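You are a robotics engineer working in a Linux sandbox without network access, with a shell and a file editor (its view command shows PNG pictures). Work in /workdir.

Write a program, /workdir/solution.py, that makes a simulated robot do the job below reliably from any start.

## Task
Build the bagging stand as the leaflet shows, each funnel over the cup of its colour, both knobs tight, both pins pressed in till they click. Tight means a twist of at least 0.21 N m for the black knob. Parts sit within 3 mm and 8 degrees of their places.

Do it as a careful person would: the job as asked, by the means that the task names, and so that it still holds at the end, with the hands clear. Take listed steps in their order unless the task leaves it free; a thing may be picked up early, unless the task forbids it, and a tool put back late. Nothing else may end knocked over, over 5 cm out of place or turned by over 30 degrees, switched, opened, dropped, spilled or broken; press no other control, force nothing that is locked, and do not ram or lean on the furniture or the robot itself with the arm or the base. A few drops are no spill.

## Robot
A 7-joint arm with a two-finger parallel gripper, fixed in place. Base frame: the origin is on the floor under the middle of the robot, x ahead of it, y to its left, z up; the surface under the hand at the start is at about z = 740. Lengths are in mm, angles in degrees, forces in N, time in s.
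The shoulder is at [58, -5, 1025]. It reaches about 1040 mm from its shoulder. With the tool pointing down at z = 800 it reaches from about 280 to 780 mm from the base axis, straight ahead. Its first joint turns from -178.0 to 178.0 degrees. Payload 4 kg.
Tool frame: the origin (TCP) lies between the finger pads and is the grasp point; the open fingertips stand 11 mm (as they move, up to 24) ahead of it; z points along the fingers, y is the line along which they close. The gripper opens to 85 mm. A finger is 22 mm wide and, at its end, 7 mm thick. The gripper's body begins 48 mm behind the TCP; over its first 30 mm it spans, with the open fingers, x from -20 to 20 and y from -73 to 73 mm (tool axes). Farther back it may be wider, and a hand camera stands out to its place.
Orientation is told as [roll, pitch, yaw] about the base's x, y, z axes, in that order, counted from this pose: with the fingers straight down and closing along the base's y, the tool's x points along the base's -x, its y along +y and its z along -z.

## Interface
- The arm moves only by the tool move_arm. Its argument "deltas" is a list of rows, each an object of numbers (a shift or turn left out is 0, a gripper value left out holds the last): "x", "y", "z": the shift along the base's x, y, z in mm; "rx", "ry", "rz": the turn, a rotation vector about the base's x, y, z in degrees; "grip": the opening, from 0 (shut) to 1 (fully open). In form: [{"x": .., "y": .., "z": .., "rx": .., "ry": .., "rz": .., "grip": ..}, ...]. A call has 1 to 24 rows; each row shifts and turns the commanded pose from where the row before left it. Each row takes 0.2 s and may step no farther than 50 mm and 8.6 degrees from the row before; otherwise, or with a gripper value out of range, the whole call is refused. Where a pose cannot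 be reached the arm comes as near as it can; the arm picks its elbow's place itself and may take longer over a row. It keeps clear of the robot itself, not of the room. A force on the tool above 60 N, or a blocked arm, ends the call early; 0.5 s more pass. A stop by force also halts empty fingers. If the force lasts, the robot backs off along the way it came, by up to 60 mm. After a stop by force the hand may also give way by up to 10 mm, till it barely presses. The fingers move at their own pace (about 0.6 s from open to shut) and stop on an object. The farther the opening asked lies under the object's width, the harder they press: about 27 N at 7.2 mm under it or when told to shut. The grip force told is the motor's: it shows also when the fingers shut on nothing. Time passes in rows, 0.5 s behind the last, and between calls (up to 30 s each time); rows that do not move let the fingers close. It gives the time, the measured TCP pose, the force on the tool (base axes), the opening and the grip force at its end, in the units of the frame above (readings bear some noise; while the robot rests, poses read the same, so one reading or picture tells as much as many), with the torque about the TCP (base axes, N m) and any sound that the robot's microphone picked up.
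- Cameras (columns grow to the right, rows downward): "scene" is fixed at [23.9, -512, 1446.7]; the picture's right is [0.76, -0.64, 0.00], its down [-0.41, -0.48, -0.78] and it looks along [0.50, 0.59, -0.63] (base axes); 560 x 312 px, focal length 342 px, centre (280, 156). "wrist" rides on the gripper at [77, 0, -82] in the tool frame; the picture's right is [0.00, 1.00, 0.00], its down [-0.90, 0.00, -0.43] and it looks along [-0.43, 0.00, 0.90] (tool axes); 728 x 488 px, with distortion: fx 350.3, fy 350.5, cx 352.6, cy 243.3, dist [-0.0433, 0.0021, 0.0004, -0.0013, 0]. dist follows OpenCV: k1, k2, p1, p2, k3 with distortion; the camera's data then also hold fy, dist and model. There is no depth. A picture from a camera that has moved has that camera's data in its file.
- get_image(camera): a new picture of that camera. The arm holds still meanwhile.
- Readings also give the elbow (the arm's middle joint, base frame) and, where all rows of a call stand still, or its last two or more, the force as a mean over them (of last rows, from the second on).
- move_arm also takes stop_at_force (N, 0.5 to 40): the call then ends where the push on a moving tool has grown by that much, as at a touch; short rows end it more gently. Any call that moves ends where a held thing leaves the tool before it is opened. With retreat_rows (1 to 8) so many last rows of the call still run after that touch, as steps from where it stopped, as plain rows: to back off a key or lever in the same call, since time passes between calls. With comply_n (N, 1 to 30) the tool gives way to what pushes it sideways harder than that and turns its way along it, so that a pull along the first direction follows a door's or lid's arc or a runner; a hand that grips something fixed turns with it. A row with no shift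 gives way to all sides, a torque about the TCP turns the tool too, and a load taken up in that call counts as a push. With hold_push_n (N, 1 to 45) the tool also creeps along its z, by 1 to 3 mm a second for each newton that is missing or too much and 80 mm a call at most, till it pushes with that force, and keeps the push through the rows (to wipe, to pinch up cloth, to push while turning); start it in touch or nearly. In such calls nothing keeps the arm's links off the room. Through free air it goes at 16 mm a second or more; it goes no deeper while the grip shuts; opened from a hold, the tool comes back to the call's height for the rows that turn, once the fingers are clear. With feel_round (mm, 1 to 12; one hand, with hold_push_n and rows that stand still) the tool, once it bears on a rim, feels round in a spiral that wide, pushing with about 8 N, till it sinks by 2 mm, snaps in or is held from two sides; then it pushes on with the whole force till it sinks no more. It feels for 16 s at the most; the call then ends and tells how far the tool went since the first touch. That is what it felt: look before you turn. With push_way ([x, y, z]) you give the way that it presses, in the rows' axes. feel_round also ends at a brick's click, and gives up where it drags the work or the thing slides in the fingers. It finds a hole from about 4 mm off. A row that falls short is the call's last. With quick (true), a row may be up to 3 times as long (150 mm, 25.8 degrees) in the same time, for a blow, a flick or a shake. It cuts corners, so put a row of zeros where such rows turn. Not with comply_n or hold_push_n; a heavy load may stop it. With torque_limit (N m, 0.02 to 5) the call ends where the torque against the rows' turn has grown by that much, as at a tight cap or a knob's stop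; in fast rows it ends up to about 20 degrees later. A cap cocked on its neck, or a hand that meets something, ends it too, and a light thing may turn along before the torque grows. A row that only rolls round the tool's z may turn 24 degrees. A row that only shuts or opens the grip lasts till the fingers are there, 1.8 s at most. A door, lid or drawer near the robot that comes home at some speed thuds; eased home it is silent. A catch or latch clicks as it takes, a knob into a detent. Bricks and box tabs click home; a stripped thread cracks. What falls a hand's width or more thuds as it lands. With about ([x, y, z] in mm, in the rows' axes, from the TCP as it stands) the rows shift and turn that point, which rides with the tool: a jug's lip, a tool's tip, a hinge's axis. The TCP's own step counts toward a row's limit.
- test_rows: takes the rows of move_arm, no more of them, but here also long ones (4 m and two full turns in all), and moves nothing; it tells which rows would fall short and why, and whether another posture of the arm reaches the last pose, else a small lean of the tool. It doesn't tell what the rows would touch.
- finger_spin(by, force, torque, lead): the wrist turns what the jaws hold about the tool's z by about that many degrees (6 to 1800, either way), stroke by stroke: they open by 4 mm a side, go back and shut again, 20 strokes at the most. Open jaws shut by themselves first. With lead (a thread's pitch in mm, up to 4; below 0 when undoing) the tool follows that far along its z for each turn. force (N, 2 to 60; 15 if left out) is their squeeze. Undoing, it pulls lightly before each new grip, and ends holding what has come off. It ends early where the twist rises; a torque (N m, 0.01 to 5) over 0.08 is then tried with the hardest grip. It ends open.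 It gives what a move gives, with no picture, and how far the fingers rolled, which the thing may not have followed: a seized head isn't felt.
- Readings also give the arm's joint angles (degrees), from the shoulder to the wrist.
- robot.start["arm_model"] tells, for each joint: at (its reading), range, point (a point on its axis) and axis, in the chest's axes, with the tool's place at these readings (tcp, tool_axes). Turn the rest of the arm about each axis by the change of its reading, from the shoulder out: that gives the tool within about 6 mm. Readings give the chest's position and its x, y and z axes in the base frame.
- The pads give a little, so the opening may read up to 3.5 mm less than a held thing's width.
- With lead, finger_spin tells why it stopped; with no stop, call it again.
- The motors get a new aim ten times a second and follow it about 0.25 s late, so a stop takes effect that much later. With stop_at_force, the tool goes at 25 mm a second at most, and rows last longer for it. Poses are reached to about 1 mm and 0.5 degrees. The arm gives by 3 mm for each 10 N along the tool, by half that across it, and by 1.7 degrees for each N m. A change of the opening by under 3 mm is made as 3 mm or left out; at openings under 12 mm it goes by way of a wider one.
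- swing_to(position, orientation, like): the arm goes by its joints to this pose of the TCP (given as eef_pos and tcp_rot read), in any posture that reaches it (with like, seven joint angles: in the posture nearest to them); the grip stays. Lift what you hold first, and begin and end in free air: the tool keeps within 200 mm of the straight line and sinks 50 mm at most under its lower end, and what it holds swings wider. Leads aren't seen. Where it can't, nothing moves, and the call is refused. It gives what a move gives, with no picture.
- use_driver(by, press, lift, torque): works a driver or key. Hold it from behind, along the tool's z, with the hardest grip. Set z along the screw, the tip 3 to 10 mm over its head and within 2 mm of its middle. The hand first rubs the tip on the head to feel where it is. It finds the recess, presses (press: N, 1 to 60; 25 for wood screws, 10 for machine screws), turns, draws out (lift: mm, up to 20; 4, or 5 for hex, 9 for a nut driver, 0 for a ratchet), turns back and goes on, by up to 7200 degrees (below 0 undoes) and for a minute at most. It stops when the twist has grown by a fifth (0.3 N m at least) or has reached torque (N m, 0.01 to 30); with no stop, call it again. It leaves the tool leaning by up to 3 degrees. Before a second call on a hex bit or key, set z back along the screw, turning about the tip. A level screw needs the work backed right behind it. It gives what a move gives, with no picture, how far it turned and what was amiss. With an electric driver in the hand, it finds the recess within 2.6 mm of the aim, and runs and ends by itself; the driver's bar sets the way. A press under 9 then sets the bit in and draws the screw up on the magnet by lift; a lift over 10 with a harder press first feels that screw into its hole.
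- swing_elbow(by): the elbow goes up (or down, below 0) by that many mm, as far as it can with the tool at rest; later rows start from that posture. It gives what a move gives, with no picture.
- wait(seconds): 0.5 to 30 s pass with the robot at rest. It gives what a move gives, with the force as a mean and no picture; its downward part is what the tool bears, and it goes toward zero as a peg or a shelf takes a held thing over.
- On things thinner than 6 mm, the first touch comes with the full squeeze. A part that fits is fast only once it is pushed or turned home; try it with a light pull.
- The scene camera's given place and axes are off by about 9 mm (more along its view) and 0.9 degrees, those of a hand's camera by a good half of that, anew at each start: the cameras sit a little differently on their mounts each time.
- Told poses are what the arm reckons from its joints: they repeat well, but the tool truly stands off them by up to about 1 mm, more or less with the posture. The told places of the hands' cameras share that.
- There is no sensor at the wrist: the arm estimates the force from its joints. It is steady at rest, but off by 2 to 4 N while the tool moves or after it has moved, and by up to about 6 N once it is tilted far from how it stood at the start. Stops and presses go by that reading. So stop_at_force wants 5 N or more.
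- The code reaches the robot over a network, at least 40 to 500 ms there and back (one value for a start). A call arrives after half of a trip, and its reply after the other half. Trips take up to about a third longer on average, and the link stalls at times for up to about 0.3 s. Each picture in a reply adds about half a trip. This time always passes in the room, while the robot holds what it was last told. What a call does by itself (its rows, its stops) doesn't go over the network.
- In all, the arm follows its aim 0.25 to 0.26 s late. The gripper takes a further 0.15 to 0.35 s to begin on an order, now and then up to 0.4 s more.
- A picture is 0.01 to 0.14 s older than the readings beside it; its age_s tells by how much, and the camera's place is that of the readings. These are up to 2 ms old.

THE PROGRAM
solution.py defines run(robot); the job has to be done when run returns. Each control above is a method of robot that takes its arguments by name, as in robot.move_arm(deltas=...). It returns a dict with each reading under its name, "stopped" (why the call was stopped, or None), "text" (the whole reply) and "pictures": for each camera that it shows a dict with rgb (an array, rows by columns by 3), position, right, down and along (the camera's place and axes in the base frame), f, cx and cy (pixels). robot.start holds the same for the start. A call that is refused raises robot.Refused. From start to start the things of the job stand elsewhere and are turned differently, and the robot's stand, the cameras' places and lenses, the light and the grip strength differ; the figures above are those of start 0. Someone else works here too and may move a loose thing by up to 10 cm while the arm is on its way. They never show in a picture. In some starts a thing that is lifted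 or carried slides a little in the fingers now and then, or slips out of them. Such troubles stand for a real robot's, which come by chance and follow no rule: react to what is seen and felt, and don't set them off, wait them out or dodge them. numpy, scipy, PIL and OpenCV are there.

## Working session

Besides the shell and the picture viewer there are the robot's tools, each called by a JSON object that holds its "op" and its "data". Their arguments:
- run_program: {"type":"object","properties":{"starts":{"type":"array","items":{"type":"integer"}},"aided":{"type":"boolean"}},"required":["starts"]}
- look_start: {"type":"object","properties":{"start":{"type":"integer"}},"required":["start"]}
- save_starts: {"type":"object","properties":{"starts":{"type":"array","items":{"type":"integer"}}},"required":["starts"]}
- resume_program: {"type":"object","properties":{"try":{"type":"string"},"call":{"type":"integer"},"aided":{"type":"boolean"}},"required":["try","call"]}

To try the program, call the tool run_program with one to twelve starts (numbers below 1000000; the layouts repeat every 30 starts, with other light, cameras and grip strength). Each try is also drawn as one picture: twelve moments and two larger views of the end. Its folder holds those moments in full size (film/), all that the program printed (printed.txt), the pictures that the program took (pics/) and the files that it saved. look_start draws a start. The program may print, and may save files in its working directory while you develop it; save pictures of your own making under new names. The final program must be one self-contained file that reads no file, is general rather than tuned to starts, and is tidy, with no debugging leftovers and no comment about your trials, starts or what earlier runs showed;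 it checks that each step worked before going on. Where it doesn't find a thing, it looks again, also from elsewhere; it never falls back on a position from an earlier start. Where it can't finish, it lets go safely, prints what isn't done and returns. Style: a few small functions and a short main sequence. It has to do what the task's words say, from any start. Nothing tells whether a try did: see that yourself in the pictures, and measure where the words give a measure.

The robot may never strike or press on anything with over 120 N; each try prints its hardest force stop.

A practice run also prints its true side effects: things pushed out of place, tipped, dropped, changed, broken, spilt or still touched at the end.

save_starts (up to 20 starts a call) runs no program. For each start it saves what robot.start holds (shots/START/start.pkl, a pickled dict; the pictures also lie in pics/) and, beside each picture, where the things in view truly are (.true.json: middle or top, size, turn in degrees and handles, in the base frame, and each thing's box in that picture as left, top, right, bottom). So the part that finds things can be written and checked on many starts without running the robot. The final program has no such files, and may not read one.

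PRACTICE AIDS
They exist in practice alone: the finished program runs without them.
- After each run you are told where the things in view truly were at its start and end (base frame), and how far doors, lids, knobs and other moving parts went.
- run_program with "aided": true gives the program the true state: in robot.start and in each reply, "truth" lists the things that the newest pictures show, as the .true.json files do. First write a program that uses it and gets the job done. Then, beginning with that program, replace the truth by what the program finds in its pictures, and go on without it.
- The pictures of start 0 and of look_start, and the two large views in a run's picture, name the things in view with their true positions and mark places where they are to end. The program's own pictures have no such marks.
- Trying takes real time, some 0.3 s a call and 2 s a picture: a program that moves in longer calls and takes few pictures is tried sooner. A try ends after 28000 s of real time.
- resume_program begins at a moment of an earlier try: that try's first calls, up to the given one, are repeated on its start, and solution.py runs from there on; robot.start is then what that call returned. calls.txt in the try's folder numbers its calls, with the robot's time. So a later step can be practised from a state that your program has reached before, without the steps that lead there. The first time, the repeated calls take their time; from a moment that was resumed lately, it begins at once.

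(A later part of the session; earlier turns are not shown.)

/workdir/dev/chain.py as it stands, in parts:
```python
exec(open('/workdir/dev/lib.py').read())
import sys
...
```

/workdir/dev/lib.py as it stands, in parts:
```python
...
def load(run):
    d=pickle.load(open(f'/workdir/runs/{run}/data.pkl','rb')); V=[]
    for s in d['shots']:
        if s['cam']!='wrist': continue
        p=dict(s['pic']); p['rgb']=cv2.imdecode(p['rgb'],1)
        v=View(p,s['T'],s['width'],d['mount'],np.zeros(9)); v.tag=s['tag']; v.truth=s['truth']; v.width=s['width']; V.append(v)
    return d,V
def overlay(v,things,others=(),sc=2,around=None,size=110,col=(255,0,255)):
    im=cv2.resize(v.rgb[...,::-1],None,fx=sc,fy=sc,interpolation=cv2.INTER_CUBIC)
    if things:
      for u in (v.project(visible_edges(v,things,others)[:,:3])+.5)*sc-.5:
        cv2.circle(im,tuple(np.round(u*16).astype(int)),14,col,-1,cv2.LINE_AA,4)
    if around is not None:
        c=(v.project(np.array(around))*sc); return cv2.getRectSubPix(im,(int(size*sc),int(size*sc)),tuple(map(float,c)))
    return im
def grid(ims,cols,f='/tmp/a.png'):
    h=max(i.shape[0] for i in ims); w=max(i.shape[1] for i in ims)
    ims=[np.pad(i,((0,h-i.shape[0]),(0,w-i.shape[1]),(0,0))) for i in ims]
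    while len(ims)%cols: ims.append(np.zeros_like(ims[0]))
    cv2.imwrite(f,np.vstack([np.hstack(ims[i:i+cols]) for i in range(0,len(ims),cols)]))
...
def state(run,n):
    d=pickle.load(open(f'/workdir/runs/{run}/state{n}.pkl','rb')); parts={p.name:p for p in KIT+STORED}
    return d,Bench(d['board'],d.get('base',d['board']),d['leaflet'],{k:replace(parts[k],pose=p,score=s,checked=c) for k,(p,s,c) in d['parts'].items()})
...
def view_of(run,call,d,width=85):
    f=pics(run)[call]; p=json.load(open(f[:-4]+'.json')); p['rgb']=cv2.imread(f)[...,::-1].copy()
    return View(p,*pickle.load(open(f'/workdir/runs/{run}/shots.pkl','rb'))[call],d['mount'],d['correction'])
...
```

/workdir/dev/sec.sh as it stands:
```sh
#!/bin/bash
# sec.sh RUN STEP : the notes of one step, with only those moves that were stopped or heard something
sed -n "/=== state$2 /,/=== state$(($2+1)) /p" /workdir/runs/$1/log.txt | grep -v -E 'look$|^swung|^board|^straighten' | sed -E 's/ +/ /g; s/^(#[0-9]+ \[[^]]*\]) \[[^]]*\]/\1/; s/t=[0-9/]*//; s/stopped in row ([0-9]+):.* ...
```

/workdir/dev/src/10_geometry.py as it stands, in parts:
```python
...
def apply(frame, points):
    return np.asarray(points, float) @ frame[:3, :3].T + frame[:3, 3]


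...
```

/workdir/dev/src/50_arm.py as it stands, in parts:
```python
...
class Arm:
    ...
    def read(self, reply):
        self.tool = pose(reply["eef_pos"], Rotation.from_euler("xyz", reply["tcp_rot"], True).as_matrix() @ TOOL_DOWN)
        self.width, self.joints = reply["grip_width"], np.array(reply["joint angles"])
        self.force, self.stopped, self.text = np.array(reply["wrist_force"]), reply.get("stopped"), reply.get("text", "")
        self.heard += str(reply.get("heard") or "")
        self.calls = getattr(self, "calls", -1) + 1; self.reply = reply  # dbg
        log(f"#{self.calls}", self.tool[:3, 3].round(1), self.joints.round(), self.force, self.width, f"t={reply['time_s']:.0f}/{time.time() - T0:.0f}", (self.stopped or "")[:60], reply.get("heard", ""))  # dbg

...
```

```bash
cd /workdir; bash dev/sec.sh 038_start223 14 | head -44; bash dev/sec.sh 038_start223 7 | head -50
```

```text
=== state14 at call 616 time 1192.10 real 2101
plan near pin True 0.01 22 leans 0.00 0.01
confirm near pin 0.66 [-0.36 -0.72 -0.03] 1.94 | truth [-101. 392. 2.6] tilt 2
#623 [512.7 23.5 933.4] [-1. 0.2 -0.9] 0.00  stopped in row 10: the held thing left the tool; the command thud
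TROUBLE stopped on the way: stopped in row 10: the held thing left the tool; the commanded pose is now the measured one 
search near pin 3 0.61 [164.31 77.54 16.19]
inspected 0.57 [164.3 77.09 18.69] 64.23 | truth [-48.3 223.7 20.9] tilt 2
plan near pin True 11.59 22 leans 26.72 55.01
confirm near pin 0.75 [1.7 1.04 0. ] 2.91 | truth [-50. 222.6 20.9] tilt 2
held 0.57 [-1.63 -0.52 0.75] [-0.01 6.95 -0.03] | truth [ 33.2 0.8 -39.9] tilt 2
base 0.62 [-0.31 0.52] 0.15
TROUBLE the near pin has shifted in the fingers 
held 0.48 [-0.88 0.22 1.1 ] [0. 5.16 0.08] | truth [ 18.8 -38.8 -14.8] tilt 2
set down at -6.11
inspected 0.54 [-99.56 12.52 27.4 ] 90.67 | truth [ 16.1 -38.7 11.4] tilt 2
plan near pin False 9.22 22 leans 0.07 0.00
confirm near pin 0.41 [0.9 0.45 0.01] 1.78 | truth [ 15.2 -39.2 10.9] tilt 2
held 0.41 [0.7 0.09 0.12] [-0. 0.18 0.06] | truth [ 47.7 330.5 -0.9] tilt 2
#676 [ 440.3 -135.4 775.2] [-1.7 1.7 0.8] 5.60  stop13 
set down at -2.83
inspected 0.50 [267.07 -19.55 10.44] 92.43 | truth [ 47.3 328. 28.4] tilt 2
plan near pin True 7.68 22 leans 45.00 45.00
confirm near pin 0.45 [ 0.37 -0.21 -0.03] 2.92 | truth [ 46.9 328.2 26.9] tilt 2
held 0.56 [ 0.34 0.35 -0.7 ] [ 0.01 2.31 -0.06] | truth [ 32.8 0.7 -41.6] tilt 2
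base 0.72 [-0.2 0.33] -0.07
held 0.59 [ 0.19 0.06 -0.42] [ 0.01 1.16 -0.13] | truth [ 32.3 0.8 -23.1] tilt 2
base 0.68 [-0.19 0.26] -0.11
#698 [456. 213.6 805.2] [-2.7 -0.8 -0.3] 5.20  stop10 
#699 [455.8 212.9 799.7] [-3.2 -0.1 -1.2] 0.00  stopped in row 4: the held thing left the tool; the commande 
felt {} 7.65 None
pressed thud -2.35
TROUBLE the near pin is not in the fingers 
search near pin 3 0.60 [-28.79 3.19 30.74]
inspected 0.56 [-29.12 3.24 29.7 ] 90.98 | truth [24.5 32.2 9.1] tilt 1
plan near pin True 11.05 14 leans 45.00 45.00
confirm near pin 0.51 [ 0.45 1.45 -0.01] 0.65 | truth [24. 30.8 10.8] tilt 1
held 0.30 [1.44 0.01 0.38] [ 0.01 0.59 -0.08] | truth [ 32.6 1.1 -39.1] tilt 1
base 0.68 [-0.44 0.13] -0.21
held 0.31 [1.41 0.11 0.38] [ 0. 1.19 -0. ] | truth [ 33.3 -2. -22.1] tilt 1
base 0.73 [0.15 0.22] -0.09
held 0.30 [1.54 0.13 0.29] [ 0.01 0.49 -0.02] | truth [ 33.5 0.3 -20.7] tilt 1
base 0.68 [0.12 0.27] -0.05
#734 [454.6 212. 817.9] [-2.7 0.1 0. ] 6.00  stop10 
felt {} 0.38 None
=== state7 at call 161 time 309.90 real 445
inspected 0.22 [ 331.93 -110.84 24.44] 84.07 | truth [246.1 -43. -15. ] tilt 43
TROUBLE the right washer is not where it seemed to be 
search right washer 3 0.27 [ 306.8 -247.85 16.15]
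search right washer 11 0.24 [449.23 200.11 16.24]
search right washer 11 0.30 [375.68 140.91 9.37]
inspected 0.57 [374.4 134.87 12.25] 44.61 | truth [ 0.4 -0.8 -2.8] tilt 43
plan right washer True 3.02 38 leans 32.61 12.00
confirm right washer 0.71 [ 0.49 -1.34 -0.04] 2.13 | truth [-0.1 0.5 -2.7] tilt 43
TROUBLE the right washer is not in the fingers 
search right washer 3 0.67 [378.6 145.8 8.93]
inspected 0.59 [378.38 146.39 7.02] 28.35 | truth [-0.2 -1.9 1.5] tilt 29
plan right washer True 2.90 38 leans 28.35 0.00
confirm right washer 0.72 [0.06 2.92 0.07] 3.84 | truth [-0.2 -4.8 1.4] tilt 29
held 0.57 [-0.52 -0.17 -0.05] [ 0. -0.69 -0. ] | truth [ 2.9 -0.1 2.2] tilt 2
base 0.63 [-0.43 0.41] -0.01
held 0.60 [-0.14 -0.02 0.14] [ 0. -0.75 0. ] | truth [ 3.8 -0.2 3.4] tilt 2
base 0.77 [-0.51 0.4 ] -0.04
#262 [557.7 6.9 888.6] [-1. 1.2 -2.1] 21.20  stop11 
lowered to 16.40
felt {} 12.80 None
#264 [557.7 6.5 879.2] [ 0.9 0.2 -0.9] 21.20  stop6 
lowered to 7.00
felt {} 6.90 None
#266 [560.3 7.6 878.9] [ 0.3 1.1 -1.2] 21.20  stopped in row 5: it sank and bears again, or is held from t 
felt {'feel_round': 3} 6.70 [2.5, 0.9, -0.1]
held 0.72 [-0.38 0.06 -2.24] [ -0.02 -34.98 -0.04] | truth [4.5 0.1 6. ] tilt 57
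base 0.76 [-0.46 0.41] -0.06
TROUBLE the right washer has shifted in the fingers 
held 0.70 [-0.78 0.03 -0.76] [ 0. -1.02 -0. ] | truth [ 0.6 7.9 -0.7] tilt 112
#273 [469.8 249.6 789.3] [-1.6 -1.3 0.5] 21.20  stop14 
set down at -1.83
inspected 0.74 [-119.86 9.54 27.41] 2.05 | truth [ 0.6 -0.6 1.1] tilt 180
plan right washer True 0.43 38 leans 0.00 0.00
confirm right washer 0.77 [-0.08 -0.21 -0.01] 0.09 | truth [ 0.7 -0.4 -0.6] tilt 180
held 0.58 [-0.73 0.09 0.97] [-0. 1.92 0. ] | truth [ 1.7 -0.9 0.3] tilt 180
base 0.73 [-0.29 0.41] -0.05
held 0.59 [-0.53 -0.09 0.74] [ 0. -0.85 -0. ] | truth [ 2.5 -0. 1.2] tilt 178
base 0.71 [-0.29 0.37] -0.07
#294 [557.7 6.7 869.2] [-0.5 0.3 2.4] 21.20  stop18 
lowered to -1.42
base 0.75 [-0.31 0.34] -0.06
seated? right washer 0.66 [ 0.54 -0.25 -0.37] 0.03 | truth [ 1.2 -0.6 -1. ] tilt 180
=== state8 at call 297 time 540.50 real 730
```

```bash
cd /workdir; sed -n '/=== state14 /,/is not home/p' runs/038_start211/log.txt | grep -E 'look$|^insp|^conf|^held|^search' | cut -c1-40 | tr '\n' ' '; echo; sed -n '/=== state14 /,/is not home/p' runs/038_start223/log.txt | grep -E 'look$|^insp|^conf|^held|^search' | cut -c1-30 | tr '\n' ' '; python - <<'EOF'
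import json
for t in json.load(open('/workdir/shots/28/pics/000_scene.true.json'))['things']:
    if 'pin' in t['name']: print(t)
EOF
```

```text
#529 look confirm near pin 0.61 [ 0.26  0.09 -0.02 #538 look #540 look #542 look search near pin 3 0.52 [185.87  91.46  1 #544 look #546 look #548 look inspected 0.41 [236.53 156.68   8.58] 89 #550 look confirm near pin 0.33 [0.41 0.73 0.  ] 0 #557 look #559 look #561 look search near pin 3 0.43 [184.96  93.04  1 #563 look #575 look #577 look inspected 0.49 [183.49  92.47  15.04] 90 #579 look confirm near pin 0.43 [ 0.29 -0.01 -0.   #585 look held 0.65 [ 0.4   0.2  -0.24] [-0.02  2. #588 look held 0.67 [ 0.02 -0.04  0.03] [0.   0.15 
#618 look confirm near pin 0.66 [-0.36 - #631 look #633 look #635 look search near pin 3 0.61 [164.31 #637 look #639 look #641 look inspected 0.57 [164.3   77.09  #643 look confirm near pin 0.75 [1.7  1. #652 look held 0.57 [-1.63 -0.52  0.75]  #655 look held 0.48 [-0.88  0.22  1.1 ]  #661 look #663 look #665 look inspected 0.54 [-99.56  12.52  #668 look confirm near pin 0.41 [0.9  0. #674 look held 0.41 [0.7  0.09 0.12] [-0 #680 look #682 look #684 look inspected 0.50 [267.07 -19.55  #686 look confirm near pin 0.45 [ 0.37 - #694 look held 0.56 [ 0.34  0.35 -0.7 ]  #696 look held 0.59 [ 0.19  0.06 -0.42]  #706 look #708 look #710 look search near pin 3 0.60 [-28.79 #712 look #714 look #716 look inspected 0.56 [-29.12   3.24  #719 look confirm near pin 0.51 [ 0.45   #727 look held 0.30 [1.44 0.01 0.38] [ 0 #730 look held 0.31 [1.41 0.11 0.38] [ 0 #732 look held 0.30 [1.54 0.13 0.29] [ 0 {'name': 'bag pin', 'centre': [590.0, -208.0, 777.0], 'size': [6.0, 6.0, 52.0], 'yaw': -90.0, 'tilt': 0, 'foot_top_z': [751.0, 803.0]}
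```

```bash
cd /workdir; cat > dev/t28.py <<'EOF'
exec(open('/workdir/dev/lib.py').read())
ims=[]
def crop(run,c,at,size=110,sc=2.7):
    d,b=state(run,14); v=view_of(run,c,d)
    p=apply(b.board,at) if at is not None else apply(v.tool,(0,0,25))
    im=overlay(v,[],sc=sc*110/size,around=p,size=size); cv2.putText(im,str(c),(4,14),0,.5,(255,255,255)); ims.append(im)
r='038_start211'
for c in (563,575,577,579): crop(r,c,(183.5,92.5,12),170)
crop(r,585,None,220); crop(r,529,(332,130,37),170)
r='038_start223'
for c in (637,639,641): crop(r,c,(164,77,18),170)
for c in (661,663,665): crop(r,c,(-99.5,12.5,27),170)
for c in (680,682,684): crop(r,c,(267,-19.5,11),170)
crop(r,694,None,220)
grid(ims,4)
EOF
python dev/t28.py
```

```text
(no output)
```

View /tmp/a.png

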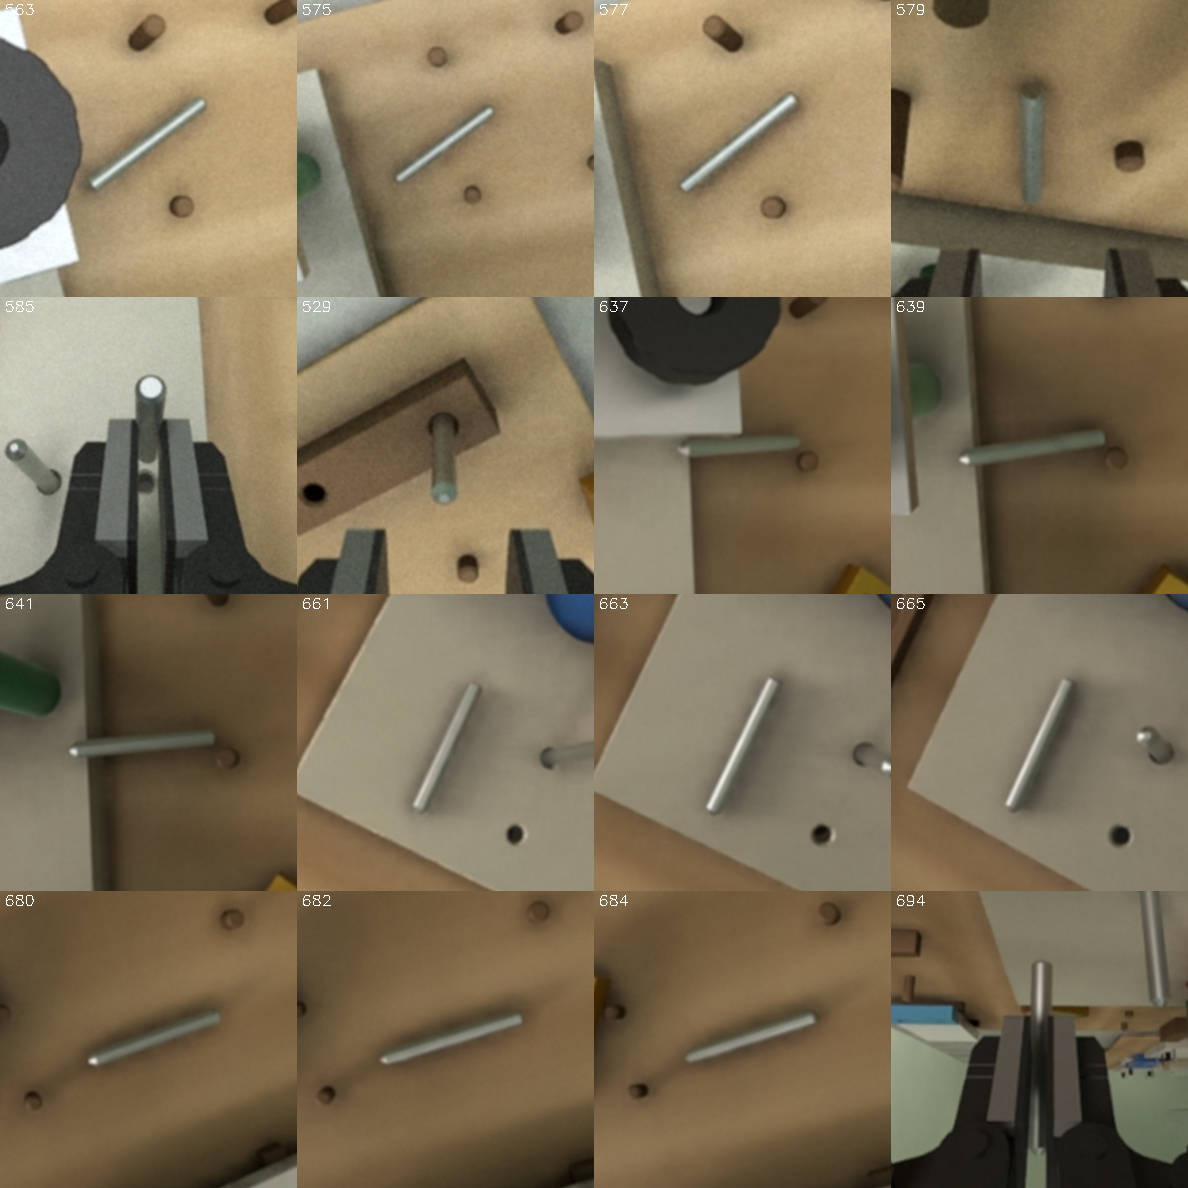

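```bash
cd /workdir && wc -l dev/src/*.py && cat options.txt
```

```text
  197 dev/src/10_geometry.py
   89 dev/src/20_models.py
  154 dev/src/30_fit.py
  337 dev/src/40_find.py
  280 dev/src/50_arm.py
  214 dev/src/60_plan.py
  181 dev/src/70_bench.py
  426 dev/src/80_work.py
   59 dev/src/90_main.py
 1937 total
dict()
```

```bash
cd /workdir && cat dev/src/10_geometry.py dev/src/20_models.py
```

```text
"""Builds the bagging stand of the leaflet. Lengths are in mm, angles in degrees."""
import itertools
from contextlib import suppress
from dataclasses import dataclass, field, replace
from functools import cached_property, lru_cache

import cv2
import numpy as np
from numpy.linalg import inv, norm
from scipy import ndimage
from scipy.spatial.transform import Rotation
# dbg-begin
import os, pickle, time, traceback
np.set_printoptions(precision=2, suppress=True, linewidth=200)
LOG, SHOTS, VERBOSE = [], {}, False
def log(*a): LOG.append(" ".join(f"{x:.2f}" if isinstance(x, (float, np.floating)) else str(x) for x in a))
# dbg-end

# ---------------------------------------------------------------- geometry

X, Y, Z = np.eye(3)
TOOL_DOWN = np.diag([-1.0, 1.0, -1.0])


def unit(v):
    return v / (norm(v, axis=-1, keepdims=True) + 1e-12)


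def wrap(angle):
    return (angle + 180) % 360 - 180


def turn(rotation_vector):
    return cv2.Rodrigues(np.radians(np.array(rotation_vector, float)))[0]


def turn_of(rotation):
    return Rotation.from_matrix(rotation).as_rotvec(degrees=True)


def angle_between(a, b):
    return np.degrees(np.arctan2(norm(np.cross(a, b)), np.dot(a, b)))


def turn_onto(a, b):
    """The shortest rotation that takes direction a to direction b."""
    axis = np.cross(a, b)
    if norm(axis) < 1e-9:
        axis = np.cross(a, X if abs(a[0]) < 0.9 else Y)
    return turn(unit(axis) * angle_between(a, b))


def pose(place=(0, 0, 0), rotation=np.eye(3)):
    matrix = np.eye(4)
    matrix[:3, :3], matrix[:3, 3] = rotation, place
    return matrix


def nudge(six):
    return pose(six[:3], turn(six[3:]))


def apply(frame, points):
    return np.asarray(points, float) @ frame[:3, :3].T + frame[:3, 3]


def apply_to_edges(frame, edges):
    return np.c_[apply(frame, edges[:, :3]), edges[:, 3:] @ frame[:3, :3].T]


def ring(radius, height, count):
    """Points on a level circle and their tangents."""
    angles = (np.arange(count) + 0.5) * 2 * np.pi / count
    out = np.c_[np.cos(angles), np.sin(angles), np.zeros(count)]
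    return np.c_[radius * out + height * Z, -out[:, 1], out[:, 0], out[:, 2]]


def stroke(a, b, spacing):
    """Points on a straight edge and their tangents."""
    count = int(np.clip(norm(b - a) / spacing, 1, 24))
    share = (np.arange(count)[:, None] + 0.5) / count
    return np.c_[a + share * (b - a), np.tile(unit(b - a), (count, 1))]


class Lathe:
    """A solid of revolution about z, from the (radius, height) corners of its section."""
    CELL = 0.1

    def __init__(self, *section):
        self.section = np.array(section, float)
        radius, height = self.section.max(0)
        self.section[:, 1] -= height / 2
        self.half = np.array([radius, radius, height / 2])
        self.span = self.half[1:] + 4
        solid = np.zeros((int(2 * self.span[1] / self.CELL) + 2, int(self.span[0] / self.CELL) + 2), np.uint8)
        cv2.fillPoly(solid, [np.round((self.section + [0, self.span[1]]) / self.CELL).astype(np.int32)], 1)
        self.table = self.CELL * (ndimage.distance_transform_edt(1 - solid) - ndimage.distance_transform_edt(solid))
        rings = [ring(r, z, int(np.clip(2.2 * r, 10, 48))) for r, z in self.section if r > 0]
        self.rims = np.vstack(rings)
        self.hull = self.rims[:, :3]

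    def distance(self, points):
        r, z = np.hypot(points[..., 0], points[..., 1]), points[..., 2]
        r_in, z_in = np.minimum(r, self.span[0]), np.clip(z, -self.span[1], self.span[1])
        near = self.table[((z_in + self.span[1]) / self.CELL + 0.5).astype(int), (r_in / self.CELL + 0.5).astype(int)]
        return near + np.hypot(r - r_in, z - z_in)

    def edges(self, eye):
        """Its rims, and the lines where its flanks turn away from the eye."""
        found = [self.rims]
        for (r1, z1), (r2, z2) in zip(self.section, self.section[1:]):
            if z2 - z1 > 3:
                cosine = (r1 + (r2 - r1) / (z2 - z1) * (eye[2] - z1)) / (np.hypot(*eye[:2]) + 1e-9)
                for side in (-1, 1) if abs(cosine) < 1 else ():
                    angle = np.arctan2(eye[1], eye[0]) + side * np.arccos(cosine)
                    out = np.array([np.cos(angle), np.sin(angle), 0])
                    found.append(stroke(r1 * out + z1 * Z, r2 * out + z2 * Z, 2.5))
        return np.vstack(found)


class Block:
    """A box about the origin, with (x, y, radius) bores along z."""

    def __init__(self, size, bores=(), lines=()):
        self.half, self.bores = np.array(size) / 2, bores
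        self.hull = np.array(list(itertools.product((-1, 1), repeat=3))) * self.half
        pairs = [(a, b) for a, b in itertools.combinations(self.hull, 2) if np.count_nonzero(a - b) == 1]
        rims = [stroke(np.array(a, float), np.array(b, float), 2.5) for a, b in [*pairs, *lines]]
        for (x, y, radius), side in itertools.product(bores, (-1, 1)):
            rims.append(ring(radius, side * self.half[2], int(np.clip(2.2 * radius, 16, 32))) + [x, y, 0, 0, 0, 0])
        self.rims = np.vstack(rims)

    def distance(self, points):
        over = abs(points) - self.half
        gap = norm(np.maximum(over, 0), axis=-1) + np.minimum(over.max(-1), 0)
        for x, y, radius in self.bores:
            gap = np.maximum(gap, radius - np.hypot(points[..., 0] - x, points[..., 1] - y))
        return gap

    def edges(self, eye):
        return self.rims


@dataclass(eq=False)
class Thing:
    name: str
    shape: object
    pose: np.ndarray
    colour: str = ""
    score: float = 0.0
    checked: bool = False   # whether its pose is known well enough to take it
    hints: tuple = ()       # poses in which it may well be found

    @property
    def place(self):
        return self.pose[:3, 3]

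    @property
    def corners(self):
        return apply(self.pose, self.shape.hull)

    @cached_property
    def bounds(self):
        return self.corners.min(0), self.corners.max(0)

    def moved(self, frame):
        return replace(self, pose=frame @ self.pose)

    def local(self, points):
        return (points - self.place) @ self.pose[:3, :3]

    def distance(self, points):
        return self.shape.distance(self.local(points))

    def hides(self, points, eye):
        """Which of the points lie behind this thing, seen from the eye."""
        start = self.local(points)
        way = self.local(eye) - start
        cuts = (np.array([-1, 1])[:, None, None] * self.shape.half - start) / (way + 1e-9)
        enter, leave = np.maximum(cuts.min(0).max(1), 0), np.minimum(cuts.max(0).min(1), 1)
        hidden = leave > enter
        if hidden.any():
            along = np.linspace(enter[hidden], leave[hidden], 32)[..., None]
            hidden[hidden] = (self.shape.distance(start[hidden] + along * way[hidden]) < -0.25).any(0)
        return hidden


def box(name, low, high, bores=()):
    low, high = np.array(low, float), np.array(high, float)
    middle = (low + high) / 2
    return Thing(name, Block(abs(high - low), [(x - middle[0], y - middle[1], r) for x, y, r in bores]), pose(middle))


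def standing(name, shape, x, y, z):
    return Thing(name, shape, pose((x, y, z + shape.half[2])))


# ---------------------------------------------------------------- the kit and the hand
# The board's frame lies on the table under the board's middle: x to the robot's right, y away from it.
# The stand's base is loose on the board; its frame is the same as long as it has not been pushed.

TABLE_Z = 740
BOARD_TOP, BASE_TOP, ROD_TOP = 9, 25, 123
ROW_Y, SEAT_X, ROD_X = 97, (-72, 0, 72), (-124, 124)
PIN_X, PIN_Y = -60, (27, -5)

CUP = Lathe((0, 0), (20.5, 0), (20.5, 52), (18.5, 52), (18.5, 2), (0, 2))
FUNNEL = Lathe((10.7, 0), (12, 0), (13, 2), (13, 20), (18, 20), (18, 23), (14, 23), (28, 46), (28, 60),
               (25.7, 60), (25.7, 46), (10.7, 23))
TUBE = Lathe((4.7, 0), (9, 0), (9, 70), (4.7, 70))
WASHER = Lathe((4.7, 0), (11, 0), (11, 8), (4.7, 8))
KNOB = Lathe((4.3, 0), (9, 0), (9, 6), (14.8, 6), (14.8, 18), (4.3, 18))
PIN = Lathe((0, 0), (3, 0), (3, 48), (1, 52), (0, 52))
ROD = Lathe((0, 0), (4, 0), (4, ROD_TOP - BASE_TOP - 1.5), (2.8, ROD_TOP - BASE_TOP), (0, ROD_TOP - BASE_TOP))
BRIDGE = Block((276, 48, 8), [(x, 0, 13.7) for x in SEAT_X] + [(x, 0, 4.7) for x in ROD_X])
PAD = Block((150, 56, 11), [(-60, y, 3.8) for y in (-16, 16)], [((-45, -28, 5.5), (-45, 28, 5.5))])
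KEEPER = Block((54, 18, 12), [(x, 0, 3.8) for x in (-16, 16)])

TABLE = box("table", (-2000, -2000, -100), (2000, 2000, 0))
BOARD = box("board", (-370, -160, 0), (370, 160, BOARD_TOP))
BASE = box("base", (-142, -27, BOARD_TOP), (142, 137, BASE_TOP),
           [(x, ROW_Y, 21.3) for x in SEAT_X] + [(PIN_X, y, 3.2) for y in PIN_Y])
RODS = [standing("rod", ROD, x, ROW_Y, BASE_TOP) for x in ROD_X]
RACKS = [box("rack", (-322, -90, BOARD_TOP), (-278, 150, 31), [(-300, y, 13.7) for y in (-60, 30, 120)]),
         box("rack", (-233, -90, BOARD_TOP), (-177, 150, 17), [(-205, y, 21.3) for y in (-60, 30, 120)]),
         box("rack", (275, 120, BOARD_TOP), (345, 140, 24.5), [(x, 130, 3.8) for x in (288, 332)])]
PEGS = [standing("peg", Lathe((0, 0), (radius, 0), (radius, height), (0, height)), x, y, BOARD_TOP)
        for radius, height, places in ((3.8, 20, [(190, 130), (245, 130)]), (3.8, 4, [(190, 70), (245, 70)]),
                                       (3.6, 6, [(310, 75), (310, 13)]), (2.7, 6, [(220, 6), (220, -26)]))
        for x, y in places]
CLEATS = ([box("cleat", (x - 5, -130, BOARD_TOP), (x + 5, -70, 21)) for x in (-36, 36)]
          + [box("cleat", (x - 5, -143, BOARD_TOP), (x + 5, -77, 17)) for x in (210, 300)]
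          + [box("cleat", (x - 4, -104, BOARD_TOP), (x + 4, -96, 27)) for x in ROD_X]
          + [box("rack", (-233, -90, BOARD_TOP), (-177, 150, 11))])
STAND, FITTINGS = [BASE, *RODS], [BOARD, *RACKS, *PEGS]
NEXT_BENCH = [box("neighbour", (450, 20, 0), (900, 330, 35)), box("neighbour", (450, 280, 0), (900, 500, 270))]

# The leaflet's frame lies on the table under the middle of its lower edge; the sheet leans back from there.
LEAFLET_SLOPE = pose((0, 0, 2), turn(62 * X))
LEAFLET_GRID = ([((x, -140, 1), (x, 126, 1)) for x in (-203, -101.5, 0, 101.5, 203)]
                + [((-203, y, 1), (203, y, 1)) for y in (-140, -51, 37)])
LEAFLET = Thing("leaflet", Block((420, 297, 2), lines=LEAFLET_GRID), LEAFLET_SLOPE @ pose((0, 148.5, -1)))
BEHIND_LEAFLET = Thing("leaflet", Block((420, 297, 200)), LEAFLET_SLOPE @ pose((0, 148.5, -102)))
FUNNELS_ON_LEAFLET = [apply(LEAFLET_SLOPE, ring(5, 0, 12)[:, :3] + (x, 62, 0)) for x in (127, 150, 173)]


CAMERA_AT = (77, 0, -82)
# The edges that the open fingers show to the hand camera, in the tool's frame.
FINGER_EDGES = np.vstack([stroke(np.multiply(a, (1, side, 1)), np.multiply(b, (1, side, 1)), 1.5) for side in (-1, 1)
                          for a, b in (((-11.2, 42.5, -19), (-11.2, 42.5, 7)), ((-7, 42.5, 11), (7, 42.5, 11)),
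                                       ((11, 44.5, 11), (11, 48.5, 11)), ((11, 43.5, -21), (11, 43.5, 8)),
                                       ((11, 48.6, -13), (11, 48.6, 9)))])


def fingertip(width):
    """How far the fingertips stand ahead of the TCP at this opening."""
    return np.sqrt(57.5 ** 2 - (width / 2 - 5.5) ** 2) - 33


def link(a, b, breadth):
    """A finger link between two joints in the tool's y-z plane."""
    a, b = np.array([0, *a]), np.array([0, *b])
    along = unit(b - a)
    return Thing("hand", Block((breadth, 12, norm(b - a) + 10)), pose((a + b) / 2, np.c_[X, np.cross(along, X), along]))


@lru_cache(maxsize=None)
def hand(width):
    """The gripper, its cameras and the wrist as boxes in the tool's frame."""
    face, tip = width / 2, fingertip(width)
    knuckle = (min(62.5, 56 + 0.14 * width), -63.5 - 0.27 * width)
    finger = [box("pad", (-11, face, tip - 37.5), (11, face + 7.5, tip)),
              box("hand", (-10, face + 7, tip - 42), (10, face + 13.5, tip - 6)),
              link((face + 7.5, tip - 44.5), (face + 25.5, tip - 51), 28),
              link((face + 7.5, tip - 44.5), (13, -77.5), 39),
              link((face + 25.5, tip - 51), knuckle, 36),
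              link((30.6, -83.5), knuckle, 28)]
    body = [box("hand", (-18, -28, -80), (18, 28, -48)),
            box("hand", (-20, -42, -105), (20, 42, -70)),
            box("hand", (-56, -17, -122), (-30, 17, -82)),
            box("hand", (30, -47, -172), (82, 47, -132)),
            box("camera", (60, -18, -128), (102, 18, -82)),
            Thing("hand", Lathe((0, 0), (46, 0), (46, 160), (39, 200), (39, 255), (0, 255)), pose((0, 0, -227)))]
    return finger + [part.moved(pose(rotation=turn(180 * Z))) for part in finger] + body
```

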